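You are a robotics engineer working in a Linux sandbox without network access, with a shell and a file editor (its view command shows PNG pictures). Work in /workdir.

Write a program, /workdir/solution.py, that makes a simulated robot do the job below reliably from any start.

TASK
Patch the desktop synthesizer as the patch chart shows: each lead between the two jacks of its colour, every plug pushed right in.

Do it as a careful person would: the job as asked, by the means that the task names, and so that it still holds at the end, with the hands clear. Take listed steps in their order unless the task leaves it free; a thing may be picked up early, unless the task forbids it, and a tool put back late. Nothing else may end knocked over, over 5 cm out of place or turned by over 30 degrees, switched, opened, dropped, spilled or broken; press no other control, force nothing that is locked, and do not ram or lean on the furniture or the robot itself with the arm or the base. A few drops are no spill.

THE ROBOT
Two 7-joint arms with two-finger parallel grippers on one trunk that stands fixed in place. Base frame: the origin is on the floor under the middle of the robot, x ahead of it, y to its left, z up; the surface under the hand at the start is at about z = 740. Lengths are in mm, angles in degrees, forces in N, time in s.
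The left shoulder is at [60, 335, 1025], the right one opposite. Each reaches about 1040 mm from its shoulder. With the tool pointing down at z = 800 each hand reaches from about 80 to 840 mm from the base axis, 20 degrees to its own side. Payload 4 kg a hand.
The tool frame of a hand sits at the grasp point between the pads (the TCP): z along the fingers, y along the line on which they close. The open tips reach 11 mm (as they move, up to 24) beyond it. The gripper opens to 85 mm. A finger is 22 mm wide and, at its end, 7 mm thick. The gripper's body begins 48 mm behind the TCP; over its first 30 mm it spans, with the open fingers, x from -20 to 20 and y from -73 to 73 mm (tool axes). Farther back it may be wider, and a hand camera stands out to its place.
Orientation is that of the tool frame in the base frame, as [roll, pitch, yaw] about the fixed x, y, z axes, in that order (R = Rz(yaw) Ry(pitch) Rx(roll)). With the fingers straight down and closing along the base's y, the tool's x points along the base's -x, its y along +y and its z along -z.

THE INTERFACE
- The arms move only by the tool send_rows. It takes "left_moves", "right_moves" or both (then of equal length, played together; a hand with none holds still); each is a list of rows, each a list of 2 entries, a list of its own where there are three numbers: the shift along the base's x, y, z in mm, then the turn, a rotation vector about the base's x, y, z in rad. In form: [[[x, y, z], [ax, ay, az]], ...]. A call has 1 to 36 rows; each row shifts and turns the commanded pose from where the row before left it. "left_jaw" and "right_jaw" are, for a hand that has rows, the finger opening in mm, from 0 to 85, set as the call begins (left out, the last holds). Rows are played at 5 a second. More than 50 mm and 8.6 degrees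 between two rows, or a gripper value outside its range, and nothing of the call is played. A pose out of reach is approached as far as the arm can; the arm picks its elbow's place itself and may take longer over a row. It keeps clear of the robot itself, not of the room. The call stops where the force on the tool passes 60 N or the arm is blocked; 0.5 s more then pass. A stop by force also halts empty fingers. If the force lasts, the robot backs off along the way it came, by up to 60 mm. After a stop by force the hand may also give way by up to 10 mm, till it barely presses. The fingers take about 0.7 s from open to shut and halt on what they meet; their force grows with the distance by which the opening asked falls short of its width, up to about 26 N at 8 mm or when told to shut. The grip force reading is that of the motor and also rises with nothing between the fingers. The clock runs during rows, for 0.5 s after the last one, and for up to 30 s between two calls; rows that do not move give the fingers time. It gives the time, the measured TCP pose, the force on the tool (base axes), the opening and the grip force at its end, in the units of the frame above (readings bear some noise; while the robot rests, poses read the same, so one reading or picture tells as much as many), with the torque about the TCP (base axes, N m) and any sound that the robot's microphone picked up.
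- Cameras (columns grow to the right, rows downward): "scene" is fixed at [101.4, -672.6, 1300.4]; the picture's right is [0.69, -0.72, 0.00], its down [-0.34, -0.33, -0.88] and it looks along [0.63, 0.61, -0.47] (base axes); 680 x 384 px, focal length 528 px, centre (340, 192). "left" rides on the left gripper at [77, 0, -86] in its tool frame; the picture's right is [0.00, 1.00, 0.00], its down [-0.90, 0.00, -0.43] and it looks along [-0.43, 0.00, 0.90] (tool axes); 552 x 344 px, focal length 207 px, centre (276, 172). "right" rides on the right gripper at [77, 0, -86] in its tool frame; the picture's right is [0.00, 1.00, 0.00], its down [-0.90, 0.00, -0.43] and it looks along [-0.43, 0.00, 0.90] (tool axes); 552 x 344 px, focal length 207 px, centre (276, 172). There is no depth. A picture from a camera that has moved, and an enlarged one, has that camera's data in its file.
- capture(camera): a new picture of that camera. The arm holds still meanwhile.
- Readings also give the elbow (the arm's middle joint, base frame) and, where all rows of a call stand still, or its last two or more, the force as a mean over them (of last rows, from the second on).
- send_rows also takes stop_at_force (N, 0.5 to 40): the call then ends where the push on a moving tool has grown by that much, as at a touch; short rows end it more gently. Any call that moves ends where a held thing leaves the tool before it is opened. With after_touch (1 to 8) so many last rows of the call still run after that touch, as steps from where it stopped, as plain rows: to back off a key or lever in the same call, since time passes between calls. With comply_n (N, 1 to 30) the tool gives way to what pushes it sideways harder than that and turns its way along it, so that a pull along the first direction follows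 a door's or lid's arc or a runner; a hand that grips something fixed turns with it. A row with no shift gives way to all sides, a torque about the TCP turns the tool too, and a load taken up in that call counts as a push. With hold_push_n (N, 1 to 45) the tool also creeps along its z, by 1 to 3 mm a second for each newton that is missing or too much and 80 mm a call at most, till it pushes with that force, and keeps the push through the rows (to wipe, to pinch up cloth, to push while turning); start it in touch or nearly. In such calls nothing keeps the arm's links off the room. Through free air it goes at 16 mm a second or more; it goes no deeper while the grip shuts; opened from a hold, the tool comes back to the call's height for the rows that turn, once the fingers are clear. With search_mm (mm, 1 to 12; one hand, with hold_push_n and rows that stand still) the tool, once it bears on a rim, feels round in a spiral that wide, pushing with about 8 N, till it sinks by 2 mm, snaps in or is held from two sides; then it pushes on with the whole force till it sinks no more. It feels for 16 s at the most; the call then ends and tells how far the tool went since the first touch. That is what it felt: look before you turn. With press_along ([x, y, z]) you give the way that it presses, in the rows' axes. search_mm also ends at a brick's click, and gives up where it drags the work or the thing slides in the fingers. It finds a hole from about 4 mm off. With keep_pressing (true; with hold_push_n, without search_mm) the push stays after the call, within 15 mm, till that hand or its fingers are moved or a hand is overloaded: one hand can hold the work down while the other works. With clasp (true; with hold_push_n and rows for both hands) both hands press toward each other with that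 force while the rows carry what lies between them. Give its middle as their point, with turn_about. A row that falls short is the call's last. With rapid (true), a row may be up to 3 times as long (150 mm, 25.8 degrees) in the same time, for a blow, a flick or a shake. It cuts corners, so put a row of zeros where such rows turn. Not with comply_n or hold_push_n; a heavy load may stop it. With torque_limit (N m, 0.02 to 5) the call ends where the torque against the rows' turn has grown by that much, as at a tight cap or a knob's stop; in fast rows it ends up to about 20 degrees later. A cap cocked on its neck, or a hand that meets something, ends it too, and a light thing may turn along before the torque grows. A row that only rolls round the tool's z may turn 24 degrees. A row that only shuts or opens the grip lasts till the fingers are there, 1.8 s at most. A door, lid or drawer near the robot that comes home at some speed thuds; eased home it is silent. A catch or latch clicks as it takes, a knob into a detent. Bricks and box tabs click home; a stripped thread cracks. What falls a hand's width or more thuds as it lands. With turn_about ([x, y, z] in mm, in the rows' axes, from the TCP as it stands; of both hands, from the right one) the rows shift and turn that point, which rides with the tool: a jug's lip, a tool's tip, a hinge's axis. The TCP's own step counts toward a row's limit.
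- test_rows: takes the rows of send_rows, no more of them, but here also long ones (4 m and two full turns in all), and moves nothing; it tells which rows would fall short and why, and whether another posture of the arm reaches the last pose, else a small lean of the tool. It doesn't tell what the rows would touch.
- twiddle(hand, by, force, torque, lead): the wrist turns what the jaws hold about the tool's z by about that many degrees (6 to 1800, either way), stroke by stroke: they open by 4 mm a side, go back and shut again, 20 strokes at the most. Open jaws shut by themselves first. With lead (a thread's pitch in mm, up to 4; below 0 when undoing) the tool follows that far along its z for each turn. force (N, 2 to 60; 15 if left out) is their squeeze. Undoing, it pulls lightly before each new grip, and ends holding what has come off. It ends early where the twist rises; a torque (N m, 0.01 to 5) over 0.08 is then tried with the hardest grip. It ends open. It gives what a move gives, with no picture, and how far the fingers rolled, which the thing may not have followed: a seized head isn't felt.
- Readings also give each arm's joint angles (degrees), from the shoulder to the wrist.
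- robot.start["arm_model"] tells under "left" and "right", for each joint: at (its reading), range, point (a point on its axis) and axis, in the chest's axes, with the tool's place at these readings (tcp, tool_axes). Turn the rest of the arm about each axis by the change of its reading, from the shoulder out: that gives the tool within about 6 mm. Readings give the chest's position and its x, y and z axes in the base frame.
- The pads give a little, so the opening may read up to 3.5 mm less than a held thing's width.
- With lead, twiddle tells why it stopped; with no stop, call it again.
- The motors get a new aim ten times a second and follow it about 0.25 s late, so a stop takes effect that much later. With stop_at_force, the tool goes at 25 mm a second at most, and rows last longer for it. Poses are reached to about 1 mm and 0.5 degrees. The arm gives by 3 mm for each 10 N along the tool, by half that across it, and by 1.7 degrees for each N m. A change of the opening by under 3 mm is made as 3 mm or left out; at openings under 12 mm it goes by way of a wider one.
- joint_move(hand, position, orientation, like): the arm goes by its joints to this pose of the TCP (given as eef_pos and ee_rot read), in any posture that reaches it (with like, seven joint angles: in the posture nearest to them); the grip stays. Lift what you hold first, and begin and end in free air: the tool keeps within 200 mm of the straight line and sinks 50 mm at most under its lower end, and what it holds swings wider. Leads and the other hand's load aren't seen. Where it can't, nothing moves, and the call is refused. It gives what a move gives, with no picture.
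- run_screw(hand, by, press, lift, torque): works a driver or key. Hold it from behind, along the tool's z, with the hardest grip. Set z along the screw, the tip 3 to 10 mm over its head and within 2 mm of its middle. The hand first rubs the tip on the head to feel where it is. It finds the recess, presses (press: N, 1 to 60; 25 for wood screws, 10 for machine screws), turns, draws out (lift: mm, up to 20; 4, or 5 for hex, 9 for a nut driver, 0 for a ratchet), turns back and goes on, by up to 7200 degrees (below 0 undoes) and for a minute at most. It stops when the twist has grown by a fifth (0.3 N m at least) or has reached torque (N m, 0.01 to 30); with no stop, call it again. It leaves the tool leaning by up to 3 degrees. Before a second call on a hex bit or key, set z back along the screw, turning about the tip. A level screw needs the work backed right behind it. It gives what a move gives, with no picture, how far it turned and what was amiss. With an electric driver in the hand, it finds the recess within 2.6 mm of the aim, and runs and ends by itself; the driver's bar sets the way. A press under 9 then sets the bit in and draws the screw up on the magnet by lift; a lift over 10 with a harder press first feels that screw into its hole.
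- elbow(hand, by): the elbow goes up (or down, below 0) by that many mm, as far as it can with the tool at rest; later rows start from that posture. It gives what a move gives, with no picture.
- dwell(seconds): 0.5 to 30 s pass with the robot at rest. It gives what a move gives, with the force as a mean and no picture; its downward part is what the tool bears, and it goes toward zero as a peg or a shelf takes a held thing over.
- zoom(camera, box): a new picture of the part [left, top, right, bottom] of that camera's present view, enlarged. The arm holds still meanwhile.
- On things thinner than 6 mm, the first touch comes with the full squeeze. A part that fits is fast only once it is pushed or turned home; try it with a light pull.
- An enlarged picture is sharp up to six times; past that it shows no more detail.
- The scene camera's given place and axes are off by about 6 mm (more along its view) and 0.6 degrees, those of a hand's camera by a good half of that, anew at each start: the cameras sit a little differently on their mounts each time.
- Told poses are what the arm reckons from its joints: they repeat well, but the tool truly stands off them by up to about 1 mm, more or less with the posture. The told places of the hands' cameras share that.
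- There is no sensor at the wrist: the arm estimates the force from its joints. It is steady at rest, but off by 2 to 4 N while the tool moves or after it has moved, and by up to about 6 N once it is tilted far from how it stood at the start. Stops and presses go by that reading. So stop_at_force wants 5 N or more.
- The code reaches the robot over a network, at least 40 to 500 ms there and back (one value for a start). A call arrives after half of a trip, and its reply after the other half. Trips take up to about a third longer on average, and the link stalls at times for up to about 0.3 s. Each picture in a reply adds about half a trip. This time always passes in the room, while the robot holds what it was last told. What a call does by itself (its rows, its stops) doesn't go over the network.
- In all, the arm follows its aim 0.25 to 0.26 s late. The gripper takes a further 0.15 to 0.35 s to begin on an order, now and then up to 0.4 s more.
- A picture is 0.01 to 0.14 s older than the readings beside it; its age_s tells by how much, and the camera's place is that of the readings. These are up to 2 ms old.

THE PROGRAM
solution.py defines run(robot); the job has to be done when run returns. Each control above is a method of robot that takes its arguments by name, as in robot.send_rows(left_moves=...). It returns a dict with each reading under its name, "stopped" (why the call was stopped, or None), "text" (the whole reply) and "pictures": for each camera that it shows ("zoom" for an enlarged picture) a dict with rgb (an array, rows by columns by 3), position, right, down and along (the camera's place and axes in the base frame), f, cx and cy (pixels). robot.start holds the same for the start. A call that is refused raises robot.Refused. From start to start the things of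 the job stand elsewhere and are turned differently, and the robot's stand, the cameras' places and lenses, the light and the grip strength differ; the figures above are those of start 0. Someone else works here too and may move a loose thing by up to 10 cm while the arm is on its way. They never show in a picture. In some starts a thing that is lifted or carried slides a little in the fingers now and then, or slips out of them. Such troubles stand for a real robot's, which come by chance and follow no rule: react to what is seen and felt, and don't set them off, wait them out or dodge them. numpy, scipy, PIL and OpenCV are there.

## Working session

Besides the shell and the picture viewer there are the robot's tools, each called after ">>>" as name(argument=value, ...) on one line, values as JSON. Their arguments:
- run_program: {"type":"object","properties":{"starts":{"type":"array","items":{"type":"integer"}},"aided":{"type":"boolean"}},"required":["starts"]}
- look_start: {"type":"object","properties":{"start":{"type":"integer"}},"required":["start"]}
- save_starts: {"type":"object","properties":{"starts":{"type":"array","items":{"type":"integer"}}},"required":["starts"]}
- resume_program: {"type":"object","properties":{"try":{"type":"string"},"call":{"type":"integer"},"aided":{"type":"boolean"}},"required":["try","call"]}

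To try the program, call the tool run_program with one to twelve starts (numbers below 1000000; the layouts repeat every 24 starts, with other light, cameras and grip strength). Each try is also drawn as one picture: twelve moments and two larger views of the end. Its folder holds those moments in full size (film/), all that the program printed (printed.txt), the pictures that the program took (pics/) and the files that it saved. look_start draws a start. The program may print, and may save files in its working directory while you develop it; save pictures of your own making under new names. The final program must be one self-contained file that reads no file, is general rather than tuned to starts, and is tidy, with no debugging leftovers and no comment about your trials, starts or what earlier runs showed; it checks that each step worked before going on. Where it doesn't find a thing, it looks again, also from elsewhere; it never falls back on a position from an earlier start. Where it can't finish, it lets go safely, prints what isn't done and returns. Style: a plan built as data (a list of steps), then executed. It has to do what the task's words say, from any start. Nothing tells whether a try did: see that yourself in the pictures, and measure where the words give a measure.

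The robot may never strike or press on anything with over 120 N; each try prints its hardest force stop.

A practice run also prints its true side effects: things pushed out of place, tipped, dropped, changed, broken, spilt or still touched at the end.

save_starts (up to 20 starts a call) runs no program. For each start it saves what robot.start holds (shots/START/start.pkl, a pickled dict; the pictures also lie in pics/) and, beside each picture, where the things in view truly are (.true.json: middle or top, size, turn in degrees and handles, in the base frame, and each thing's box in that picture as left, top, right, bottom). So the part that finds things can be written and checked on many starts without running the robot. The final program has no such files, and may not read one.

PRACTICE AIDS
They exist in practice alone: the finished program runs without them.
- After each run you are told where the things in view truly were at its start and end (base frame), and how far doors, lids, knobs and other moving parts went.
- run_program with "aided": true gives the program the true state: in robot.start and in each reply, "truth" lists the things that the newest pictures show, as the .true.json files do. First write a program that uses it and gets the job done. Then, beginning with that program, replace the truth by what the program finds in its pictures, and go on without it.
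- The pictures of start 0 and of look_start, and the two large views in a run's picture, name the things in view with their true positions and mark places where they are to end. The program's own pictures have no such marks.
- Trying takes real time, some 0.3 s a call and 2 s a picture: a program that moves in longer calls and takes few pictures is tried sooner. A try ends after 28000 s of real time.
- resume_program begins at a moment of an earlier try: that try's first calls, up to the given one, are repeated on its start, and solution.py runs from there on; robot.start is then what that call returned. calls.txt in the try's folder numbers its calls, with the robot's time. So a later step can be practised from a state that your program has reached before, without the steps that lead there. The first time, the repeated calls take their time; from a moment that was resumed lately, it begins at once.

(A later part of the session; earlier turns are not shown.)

>>> run_program(starts=[126,122,143,128,135,132,133,124], aided=true)

```text
start 126: the program ran to its end; ended at 450 s after 217 calls; force stops 0; side effects: patch white a on the floor; patch white b on the floor; patch yellow a is still touched; patch yellow b is still touched; picture: runs/039_start126/film.png
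truly, at the start (base frame, mm): red synth lead middle [661.0, -271.0, 756.0]; red patch plug middle [641.0, -163.0, 760.0], turned -178.0 degrees; red patch plug middle [679.0, -163.0, 760.0], turned 0.0 degrees; blue synth lead middle [731.0, 422.0, 756.0]; blue patch plug middle [713.0, 313.0, 760.0], turned 178.0 degrees; blue patch plug middle [751.0, 314.0, 760.0], turned 2.0 degrees; yellow synth lead middle [813.0, -270.0, 756.0]; yellow patch plug middle [793.0, -162.0, 760.0], turned -178.0 degrees; yellow patch plug middle [831.0, -162.0, 760.0], turned 0.0 degrees; green synth lead middle [579.0, 421.0, 756.0]; green patch plug middle [561.0, 312.0, 760.0], turned 178.0 degrees; green patch plug middle [599.0, 312.0, 760.0], turned 3.0 degrees; orange synth lead middle [807.0, 422.0, 756.0]; orange patch plug middle [789.0, 314.0, 760.0], turned 179.0 degrees; orange patch plug middle [827.0, 314.0, 760.0], turned 3.0 degrees; purple synth lead middle [737.0, -271.0, 756.0]
truly, at the end (base frame, mm): red synth lead middle [749.0, -364.0, 753.0]; red patch plug middle [773.0, -261.0, 761.0], turned 167.0 degrees; red patch plug middle [788.0, -261.0, 761.0], turned -173.0 degrees; blue synth lead middle [731.0, 422.0, 756.0]; blue patch plug middle [713.0, 313.0, 760.0], turned 179.0 degrees; blue patch plug middle [751.0, 314.0, 760.0], turned 1.0 degrees; yellow synth lead middle [655.0, 119.0, 904.0]; yellow patch plug middle [639.0, 44.0, 918.0], turned 0.0 degrees; yellow patch plug middle [636.0, 234.0, 834.0], turned 138.0 degrees; green synth lead middle [579.0, 420.0, 756.0]; green patch plug middle [562.0, 312.0, 760.0], turned 179.0 degrees; green patch plug middle [599.0, 312.0, 760.0], turned 2.0 degrees; orange synth lead middle [807.0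, 422.0, 756.0]; orange patch plug middle [789.0, 314.0, 760.0], turned 180.0 degrees; orange patch plug middle [827.0, 314.0, 760.0], turned 1.0 degrees; purple synth lead middle [756.0, -484.0, 742.0]

start 122: the program ran to its end; ended at 468 s after 216 calls; force stops 0; side effects: patch yellow a is still touched; patch yellow b is still touched; picture: runs/039_start122/film.png
truly, at the start (base frame, mm): red synth lead middle [651.0, -215.0, 756.0]; red patch plug middle [635.0, -106.0, 760.0], turned 180.0 degrees; red patch plug middle [673.0, -107.0, 760.0], turned -2.0 degrees; blue synth lead middle [748.0, 475.0, 756.0]; blue patch plug middle [726.0, 368.0, 760.0], turned 176.0 degrees; blue patch plug middle [764.0, 367.0, 760.0], turned 0.0 degrees; yellow synth lead middle [803.0, -219.0, 756.0]; yellow patch plug middle [787.0, -110.0, 760.0], turned 180.0 degrees; yellow patch plug middle [825.0, -112.0, 760.0], turned -3.0 degrees; green synth lead middle [596.0, 480.0, 756.0]; green patch plug middle [574.0, 372.0, 760.0], turned 176.0 degrees; green patch plug middle [612.0, 371.0, 760.0], turned 1.0 degrees; orange synth lead middle [824.0, 473.0, 756.0]; orange patch plug middle [802.0, 365.0, 760.0], turned 177.0 degrees; orange patch plug middle [840.0, 364.0, 760.0], turned 0.0 degrees; purple synth lead middle [727.0, -217.0, 756.0]
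truly, at the end (base frame, mm): red synth lead middle [651.0, -215.0, 756.0]; red patch plug middle [635.0, -106.0, 760.0], turned -178.0 degrees; red patch plug middle [673.0, -107.0, 760.0], turned -3.0 degrees; blue synth lead middle [748.0, 475.0, 756.0]; blue patch plug middle [726.0, 368.0, 760.0], turned 178.0 degrees; blue patch plug middle [764.0, 367.0, 760.0], turned -1.0 degrees; yellow synth lead middle [674.0, 181.0, 906.0]; yellow patch plug middle [649.0, 103.0, 921.0], turned 15.0 degrees; yellow patch plug middle [642.0, 291.0, 825.0], turned -177.0 degrees; green synth lead middle [596.0, 480.0, 756.0]; green patch plug middle [574.0, 372.0, 760.0], turned 177.0 degrees; green patch plug middle [612.0, 371.0, 760.0], turned 1.0 degrees; orange synth lead middle [824.0, 473.0, 756.0]; orange patch plug middle [802.0, 365.0, 760.0], turned 178.0 degrees; orange patch plug middle [840.0, 364.0, 760.0], turned 0.0 degrees; purple synth lead middle [727.0, -217.0, 756.0]

start 143: the program ran to its end; ended at 456 s after 216 calls; force stops 0; side effects: patch yellow a is still touched; patch yellow b is still touched; picture: runs/039_start143/film.png
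truly, at the start (base frame, mm): red synth lead middle [664.0, -220.0, 756.0]; red patch plug middle [645.0, -111.0, 760.0], turned -179.0 degrees; red patch plug middle [683.0, -111.0, 760.0], turned -1.0 degrees; blue synth lead middle [741.0, 473.0, 756.0]; blue patch plug middle [722.0, 365.0, 760.0], turned 178.0 degrees; blue patch plug middle [759.0, 365.0, 760.0], turned 1.0 degrees; yellow synth lead middle [816.0, -220.0, 756.0]; yellow patch plug middle [797.0, -111.0, 760.0], turned -179.0 degrees; yellow patch plug middle [835.0, -111.0, 760.0], turned -1.0 degrees; green synth lead middle [589.0, 473.0, 756.0]; green patch plug middle [570.0, 365.0, 760.0], turned 177.0 degrees; green patch plug middle [607.0, 365.0, 760.0], turned 2.0 degrees; orange synth lead middle [817.0, 473.0, 756.0]; orange patch plug middle [798.0, 365.0, 760.0], turned 178.0 degrees; orange patch plug middle [835.0, 365.0, 760.0], turned 2.0 degrees; purple synth lead middle [740.0, -220.0, 756.0]
truly, at the end (base frame, mm): red synth lead middle [664.0, -219.0, 756.0]; red patch plug middle [644.0, -111.0, 760.0], turned -178.0 degrees; red patch plug middle [683.0, -111.0, 760.0], turned -1.0 degrees; blue synth lead middle [741.0, 473.0, 756.0]; blue patch plug middle [722.0, 365.0, 760.0], turned 178.0 degrees; blue patch plug middle [759.0, 365.0, 760.0], turned 1.0 degrees; yellow synth lead middle [677.0, 176.0, 905.0]; yellow patch plug middle [648.0, 96.0, 917.0], turned 28.0 degrees; yellow patch plug middle [644.0, 286.0, 831.0], turned -177.0 degrees; green synth lead middle [589.0, 473.0, 756.0]; green patch plug middle [570.0, 365.0, 760.0], turned 179.0 degrees; green patch plug middle [607.0, 365.0, 760.0], turned 1.0 degrees; orange synth lead middle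 [817.0, 473.0, 756.0]; orange patch plug middle [798.0, 365.0, 760.0], turned 179.0 degrees; orange patch plug middle [835.0, 365.0, 760.0], turned 2.0 degrees; purple synth lead middle [740.0, -219.0, 756.0]

start 128: the program ran to its end; ended at 515 s after 216 calls; force stops 0; side effects: patch yellow a is still touched; patch yellow b is still touched; picture: runs/039_start128/film.png
truly, at the start (base frame, mm): red synth lead middle [648.0, -126.0, 756.0]; red patch plug middle [634.0, -17.0, 760.0], turned 179.0 degrees; red patch plug middle [672.0, -18.0, 760.0], turned -3.0 degrees; blue synth lead middle [755.0, 563.0, 756.0]; blue patch plug middle [731.0, 455.0, 760.0], turned 175.0 degrees; blue patch plug middle [769.0, 454.0, 760.0], turned -1.0 degrees; yellow synth lead middle [800.0, -132.0, 756.0]; yellow patch plug middle [786.0, -24.0, 760.0], turned 179.0 degrees; yellow patch plug middle [824.0, -25.0, 760.0], turned -3.0 degrees; green synth lead middle [603.0, 569.0, 756.0]; green patch plug middle [579.0, 462.0, 760.0], turned 175.0 degrees; green patch plug middle [617.0, 460.0, 760.0], turned 0.0 degrees; orange synth lead middle [831.0, 559.0, 756.0]; orange patch plug middle [807.0, 452.0, 760.0], turned 176.0 degrees; orange patch plug middle [845.0, 450.0, 760.0], turned -1.0 degrees; purple synth lead middle [724.0, -129.0, 756.0]
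truly, at the end (base frame, mm): red synth lead middle [648.0, -126.0, 756.0]; red patch plug middle [634.0, -17.0, 760.0], turned 178.0 degrees; red patch plug middle [672.0, -18.0, 760.0], turned -3.0 degrees; blue synth lead middle [755.0, 563.0, 756.0]; blue patch plug middle [731.0, 455.0, 760.0], turned 177.0 degrees; blue patch plug middle [769.0, 454.0, 760.0], turned -2.0 degrees; yellow synth lead middle [682.0, 277.0, 907.0]; yellow patch plug middle [653.0, 193.0, 919.0], turned 73.0 degrees; yellow patch plug middle [648.0, 378.0, 830.0], turned -178.0 degrees; green synth lead middle [603.0, 569.0, 756.0]; green patch plug middle [579.0, 462.0, 760.0], turned 176.0 degrees; green patch plug middle [617.0, 460.0, 760.0], turned -2.0 degrees; orange synth lead middle [831.0, 559.0, 756.0]; orange patch plug middle [807.0, 452.0, 760.0], turned 177.0 degrees; orange patch plug middle [845.0, 450.0, 760.0], turned -2.0 degrees; purple synth lead middle [724.0, -129.0, 756.0]

start 135: the program ran to its end; ended at 511 s after 223 calls; force stops 0; side effects: patch yellow a is still touched; patch yellow b is still touched; picture: runs/039_start135/film.png
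truly, at the start (base frame, mm): red synth lead middle [660.0, -329.0, 756.0]; red patch plug middle [638.0, -221.0, 760.0], turned -177.0 degrees; red patch plug middle [676.0, -220.0, 760.0], turned 1.0 degrees; blue synth lead middle [715.0, 366.0, 756.0]; blue patch plug middle [699.0, 257.0, 760.0], turned 179.0 degrees; blue patch plug middle [737.0, 258.0, 760.0], turned 3.0 degrees; yellow synth lead middle [812.0, -324.0, 756.0]; yellow patch plug middle [790.0, -217.0, 760.0], turned -177.0 degrees; yellow patch plug middle [828.0, -216.0, 760.0], turned 1.0 degrees; green synth lead middle [563.0, 361.0, 756.0]; green patch plug middle [547.0, 252.0, 760.0], turned 179.0 degrees; green patch plug middle [585.0, 253.0, 760.0], turned 4.0 degrees; orange synth lead middle [791.0, 368.0, 756.0]; orange patch plug middle [775.0, 259.0, 760.0], turned -180.0 degrees; orange patch plug middle [813.0, 260.0, 760.0], turned 4.0 degrees; purple synth lead middle [736.0, -327.0, 756.0]
truly, at the end (base frame, mm): red synth lead middle [660.0, -329.0, 756.0]; red patch plug middle [638.0, -221.0, 760.0], turned -177.0 degrees; red patch plug middle [676.0, -220.0, 760.0], turned 1.0 degrees; blue synth lead middle [715.0, 366.0, 756.0]; blue patch plug middle [699.0, 257.0, 760.0], turned -179.0 degrees; blue patch plug middle [737.0, 258.0, 760.0], turned 2.0 degrees; yellow synth lead middle [655.0, 64.0, 907.0]; yellow patch plug middle [628.0, -14.0, 918.0], turned 8.0 degrees; yellow patch plug middle [624.0, 177.0, 831.0], turned -178.0 degrees; green synth lead middle [563.0, 361.0, 756.0]; green patch plug middle [547.0, 252.0, 760.0], turned -179.0 degrees; green patch plug middle [585.0, 253.0, 760.0], turned 2.0 degrees; orange synth lead middle [791.0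, 368.0, 756.0]; orange patch plug middle [775.0, 259.0, 760.0], turned -179.0 degrees; orange patch plug middle [813.0, 260.0, 760.0], turned 6.0 degrees; purple synth lead middle [736.0, -327.0, 756.0]

start 132: the program ran to its end; ended at 402 s after 217 calls; force stops 0; side effects: patch yellow a is still touched; patch yellow b is still touched; picture: runs/039_start132/film.png
truly, at the start (base frame, mm): red synth lead middle [649.0, -312.0, 756.0]; red patch plug middle [629.0, -204.0, 760.0], turned -178.0 degrees; red patch plug middle [667.0, -204.0, 760.0], turned 0.0 degrees; blue synth lead middle [721.0, 381.0, 756.0]; blue patch plug middle [703.0, 272.0, 760.0], turned 178.0 degrees; blue patch plug middle [741.0, 272.0, 760.0], turned 2.0 degrees; yellow synth lead middle [801.0, -312.0, 756.0]; yellow patch plug middle [781.0, -204.0, 760.0], turned -178.0 degrees; yellow patch plug middle [819.0, -203.0, 760.0], turned -1.0 degrees; green synth lead middle [569.0, 380.0, 756.0]; green patch plug middle [551.0, 271.0, 760.0], turned 178.0 degrees; green patch plug middle [589.0, 272.0, 760.0], turned 3.0 degrees; orange synth lead middle [797.0, 381.0, 756.0]; orange patch plug middle [779.0, 273.0, 760.0], turned 179.0 degrees; orange patch plug middle [817.0, 273.0, 760.0], turned 2.0 degrees; purple synth lead middle [725.0, -312.0, 756.0]
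truly, at the end (base frame, mm): red synth lead middle [649.0, -312.0, 756.0]; red patch plug middle [629.0, -204.0, 760.0], turned -178.0 degrees; red patch plug middle [667.0, -204.0, 760.0], turned -2.0 degrees; blue synth lead middle [721.0, 381.0, 756.0]; blue patch plug middle [703.0, 272.0, 760.0], turned 179.0 degrees; blue patch plug middle [740.0, 272.0, 760.0], turned 1.0 degrees; yellow synth lead middle [657.0, 80.0, 910.0]; yellow patch plug middle [630.0, 4.0, 920.0], turned 13.0 degrees; yellow patch plug middle [624.0, 189.0, 836.0], turned -179.0 degrees; green synth lead middle [569.0, 380.0, 756.0]; green patch plug middle [551.0, 271.0, 760.0], turned 180.0 degrees; green patch plug middle [589.0, 272.0, 760.0], turned 1.0 degrees; orange synth lead middle [797.0, 381.0, 756.0]; orange patch plug middle [779.0, 272.0, 760.0], turned 180.0 degrees; orange patch plug middle [817.0, 273.0, 760.0], turned 3.0 degrees; purple synth lead middle [725.0, -312.0, 756.0]

start 133: the program ran to its end; ended at 393 s after 215 calls; force stops 0; side effects: patch yellow a is still touched; patch yellow b is still touched; picture: runs/039_start133/film.png
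truly, at the start (base frame, mm): red synth lead middle [663.0, -334.0, 756.0]; red patch plug middle [642.0, -226.0, 760.0], turned -178.0 degrees; red patch plug middle [680.0, -226.0, 760.0], turned 0.0 degrees; blue synth lead middle [727.0, 360.0, 756.0]; blue patch plug middle [710.0, 251.0, 760.0], turned 179.0 degrees; blue patch plug middle [748.0, 252.0, 760.0], turned 2.0 degrees; yellow synth lead middle [815.0, -332.0, 756.0]; yellow patch plug middle [794.0, -224.0, 760.0], turned -178.0 degrees; yellow patch plug middle [832.0, -223.0, 760.0], turned 0.0 degrees; green synth lead middle [575.0, 357.0, 756.0]; green patch plug middle [558.0, 249.0, 760.0], turned 178.0 degrees; green patch plug middle [596.0, 249.0, 760.0], turned 3.0 degrees; orange synth lead middle [803.0, 361.0, 756.0]; orange patch plug middle [786.0, 252.0, 760.0], turned 179.0 degrees; orange patch plug middle [824.0, 253.0, 760.0], turned 3.0 degrees; purple synth lead middle [739.0, -333.0, 756.0]
truly, at the end (base frame, mm): red synth lead middle [663.0, -334.0, 756.0]; red patch plug middle [642.0, -226.0, 760.0], turned -177.0 degrees; red patch plug middle [680.0, -226.0, 760.0], turned 0.0 degrees; blue synth lead middle [727.0, 360.0, 756.0]; blue patch plug middle [712.0, 251.0, 760.0], turned -179.0 degrees; blue patch plug middle [748.0, 252.0, 760.0], turned 1.0 degrees; yellow synth lead middle [665.0, 61.0, 905.0]; yellow patch plug middle [638.0, -18.0, 918.0], turned 27.0 degrees; yellow patch plug middle [632.0, 171.0, 827.0], turned -179.0 degrees; green synth lead middle [576.0, 357.0, 756.0]; green patch plug middle [560.0, 249.0, 760.0], turned 4.0 degrees; green patch plug middle [596.0, 249.0, 760.0], turned 6.0 degrees; orange synth lead middle [803.0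, 361.0, 756.0]; orange patch plug middle [785.0, 252.0, 760.0], turned 179.0 degrees; orange patch plug middle [823.0, 253.0, 760.0], turned 2.0 degrees; purple synth lead middle [739.0, -333.0, 756.0]

start 124: the program ran to its end; ended at 380 s after 215 calls; force stops 0; side effects: patch yellow a is still touched; patch yellow b is still touched; picture: runs/039_start124/film.png
truly, at the start (base frame, mm): red synth lead middle [654.0, -217.0, 756.0]; red patch plug middle [636.0, -109.0, 760.0], turned -179.0 degrees; red patch plug middle [674.0, -109.0, 760.0], turned -1.0 degrees; blue synth lead middle [736.0, 474.0, 756.0]; blue patch plug middle [717.0, 366.0, 760.0], turned 177.0 degrees; blue patch plug middle [754.0, 366.0, 760.0], turned 1.0 degrees; yellow synth lead middle [806.0, -219.0, 756.0]; yellow patch plug middle [788.0, -110.0, 760.0], turned -179.0 degrees; yellow patch plug middle [826.0, -111.0, 760.0], turned -1.0 degrees; green synth lead middle [585.0, 476.0, 756.0]; green patch plug middle [565.0, 368.0, 760.0], turned 177.0 degrees; green patch plug middle [602.0, 367.0, 760.0], turned 2.0 degrees; orange synth lead middle [812.0, 474.0, 756.0]; orange patch plug middle [793.0, 366.0, 760.0], turned 178.0 degrees; orange patch plug middle [830.0, 365.0, 760.0], turned 1.0 degrees; purple synth lead middle [730.0, -218.0, 756.0]
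truly, at the end (base frame, mm): red synth lead middle [654.0, -217.0, 756.0]; red patch plug middle [636.0, -109.0, 760.0], turned -180.0 degrees; red patch plug middle [674.0, -109.0, 760.0], turned -2.0 degrees; blue synth lead middle [736.0, 474.0, 756.0]; blue patch plug middle [717.0, 366.0, 760.0], turned 178.0 degrees; blue patch plug middle [754.0, 366.0, 760.0], turned 1.0 degrees; yellow synth lead middle [669.0, 176.0, 907.0]; yellow patch plug middle [643.0, 99.0, 919.0], turned 17.0 degrees; yellow patch plug middle [637.0, 286.0, 832.0], turned -178.0 degrees; green synth lead middle [585.0, 476.0, 756.0]; green patch plug middle [565.0, 368.0, 760.0], turned 178.0 degrees; green patch plug middle [602.0, 368.0, 760.0], turned 0.0 degrees; orange synth lead middle [812.0, 474.0, 756.0]; orange patch plug middle [793.0, 366.0, 760.0], turned 178.0 degrees; orange patch plug middle [830.0, 365.0, 760.0], turned 0.0 degrees; purple synth lead middle [730.0, -218.0, 756.0]
```

```bash
cd /workdir; for r in runs/039*; do echo -n "${r#runs/}: "; grep "^W " $r/log.txt | awk '{s=""; for(i=4;i<=NF;i++) s=s" "$i; t=$2; if (s=="") {if (t ~ /^(light|load)/) printf "%s ", t; else printf "%s", (t ~ /^snap/ ? "S" : t ~ /^pop/ ? "p" : t ~ /^nosn/ ? "x" : "")} else printf " [%s%s] ", t, s} END {print ""}'; done
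```

```text
039_start122: light-2 light-1 light-1 light-1 Sload17 load17 load17 SpSpSpSpSpSpSpSpSpSpSpSpSpSpSpSpSpSp
039_start124: light-2 light-2 light-2 light-2 Sload14 load14 load14 SpSpSpSpSpSpSpSpSpSpSpSpSpSpSpSpSpSp
039_start126: light-1 light-1 light-1 light-1 Sload17 load17 load16 SpSpSpSpSpSpSpSp [snap4 re0:18] pSpSpSpSpSpSpSpSpSp
039_start128: light-2 light-2 light-2 light-2 Sload16 load16 load16 SpSpSpSpSpSpSpSpSpSpSpSpSpSpSpSpSpSp
039_start132: light-2 light-2 light-2 light-2 Sload14 load14 load14 SpSpSpSpxpSpSpxpSpSpSpxpxpSpSpxpSpSp
039_start133: light-3 light-3 light-2 light-2 Sload13 load13 load13 SpSpSpSpSpSp [snap4 bl0:2] pSpSpSpSpSpSp [snap0 gr0:2] pSpSpSpSp
039_start135: light-3 light-2 light-2 light-2 Sload19 load19 load14 xpxpxpxpSpSpSpSpSpSpSpSpSpSpSpSpSpSp
039_start143: light-3 light-2 light-2 light-2 Sload15 load15 load14 SpSpSpSpSpSpSpSpSpSpSpSpSpSpSpSpSpSp
```

```bash
cd /workdir && grep "^W " runs/037_start124/log.txt | awk '{dt=$3-t; dr=$4-r; t=$3; r=$4; if (NR>1) printf "%s %.1f/%d  ", substr($2,1,5), dt, dr; if ($2=="park") printf "\n"} END {print ""}' | cut -c1-420; for r in runs/02[1-7]*; do echo -n "${r#runs/}:$(grep -c '===== pick' $r/log.txt)p,$(grep -c 'thud' $r/log.txt)t,$(grep -c 'no longer where' $r/log.txt)g  "; done; nproc
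```

```text
pick 2.6/6  pick 3.1/11  pick 6.8/19  catch 2.5/8  watch 3.2/7  watch 1.5/5  catch 3.1/7  catch 1.5/3  make_ 2.4/9  bring 3.1/11  find_ 3.0/10  push 3.9/10  push 1.4/4  push 1.3/5  loose 2.0/3  let_g 1.5/3  lift_ 5.7/8  park 1.9/4  
bring 3.1/10  find_ 3.6/15  push 3.8/19  push 1.5/8  push 1.5/8  push 1.2/7  loose 1.3/6  let_g 1.5/8  lift_ 5.7/14  park 2.9/5  
pick 5.8/10  pick 2.7/5  pick 2.6/10  pick 6.3/18  catch 2.5/8  watch 3.1/6  watch 1.7/5  catch 3.1/7  catch 1.6/3  make_ 2.5/6  bring 3.6/15  find_ 3.4/13  push 3.9/12  push 1.4/4  push 1.3/7  loose 1.6/6  let_g 1.5/3  lift_ 5.8/14  park 2.3/7  
bring 2.7/11  find_ 3.6/14  push 3.9/14  push 1.5/5  push 1.2/6  loose 1.6/5  let_g 1.5/4  lift_ 5.7/8  park 2.1/3  
pick 5.8/9  pick 2.5/6  pick 2.6/9  pick 6.3/21  catch 2.4/8  watch 3.2/11  watch 1.7/5  catch 3.2/9  catch 1.4/4  make_ 2.6/8  bring 3.0/13  find_ 3.4/16  push 4.1/16  push 1.3/7  loose 1.3/5  let_g 1.4/8  lift_ 5.8/17  park 2.1/6  
bring 2.6/12  find_ 3.4/18  push 3.9/18  push 1.5/8  push 1.4/8  push 1.5/8  loose 1.3/7  let_g 1.4/9  lift_ 5.8/11  park 2.4/4  
run 5.6/6  run 5.7/6  run 5.6/8  run 5.7/7  run 5.7/7  run 5.6/7  
021_start10:0p,0t,0g  021_start27:0p,0t,0g  021_start61:0p,0t,0g  022_start0:0p,4t,0g  022_start1:0p,4t,0g  023_start0:0p,8t,0g  023_start3:0p,6t,0g  023_start8:0p,6t,0g  024_start0:0p,5t,0g  024_start1:0p,6t,0g  024_start5:0p,6t,0g  024_start7:0p,3t,0g  025_start0:0p,8t,0g  025_start1:0p,8t,0g  025_start10:0p,8t,0g  025_start2:0p,8t,0g  025_start3:0p,8t,0g  025_start32:0p,8t,0g  025_start4:0p,8t,0g  025_start5:0p,7t,0g  025_start7:0p,7t,0g  025_start8:0p,6t,0g  026_start10:8p,0t,0g  026_start27:8p,0t,0g  026_start61:8p,0t,0g  026_start8:25p,2t,9g  027_start0:9p,0t,1g  027_start10:18p,2t,12g  027_start17:8p,0t,0g  027_start22:8p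,0t,0g  027_start27:8p,0t,0g  027_start32:3p,2t,0g  027_start5:8p,0t,0g  027_start61:8p,0t,0g  2
```

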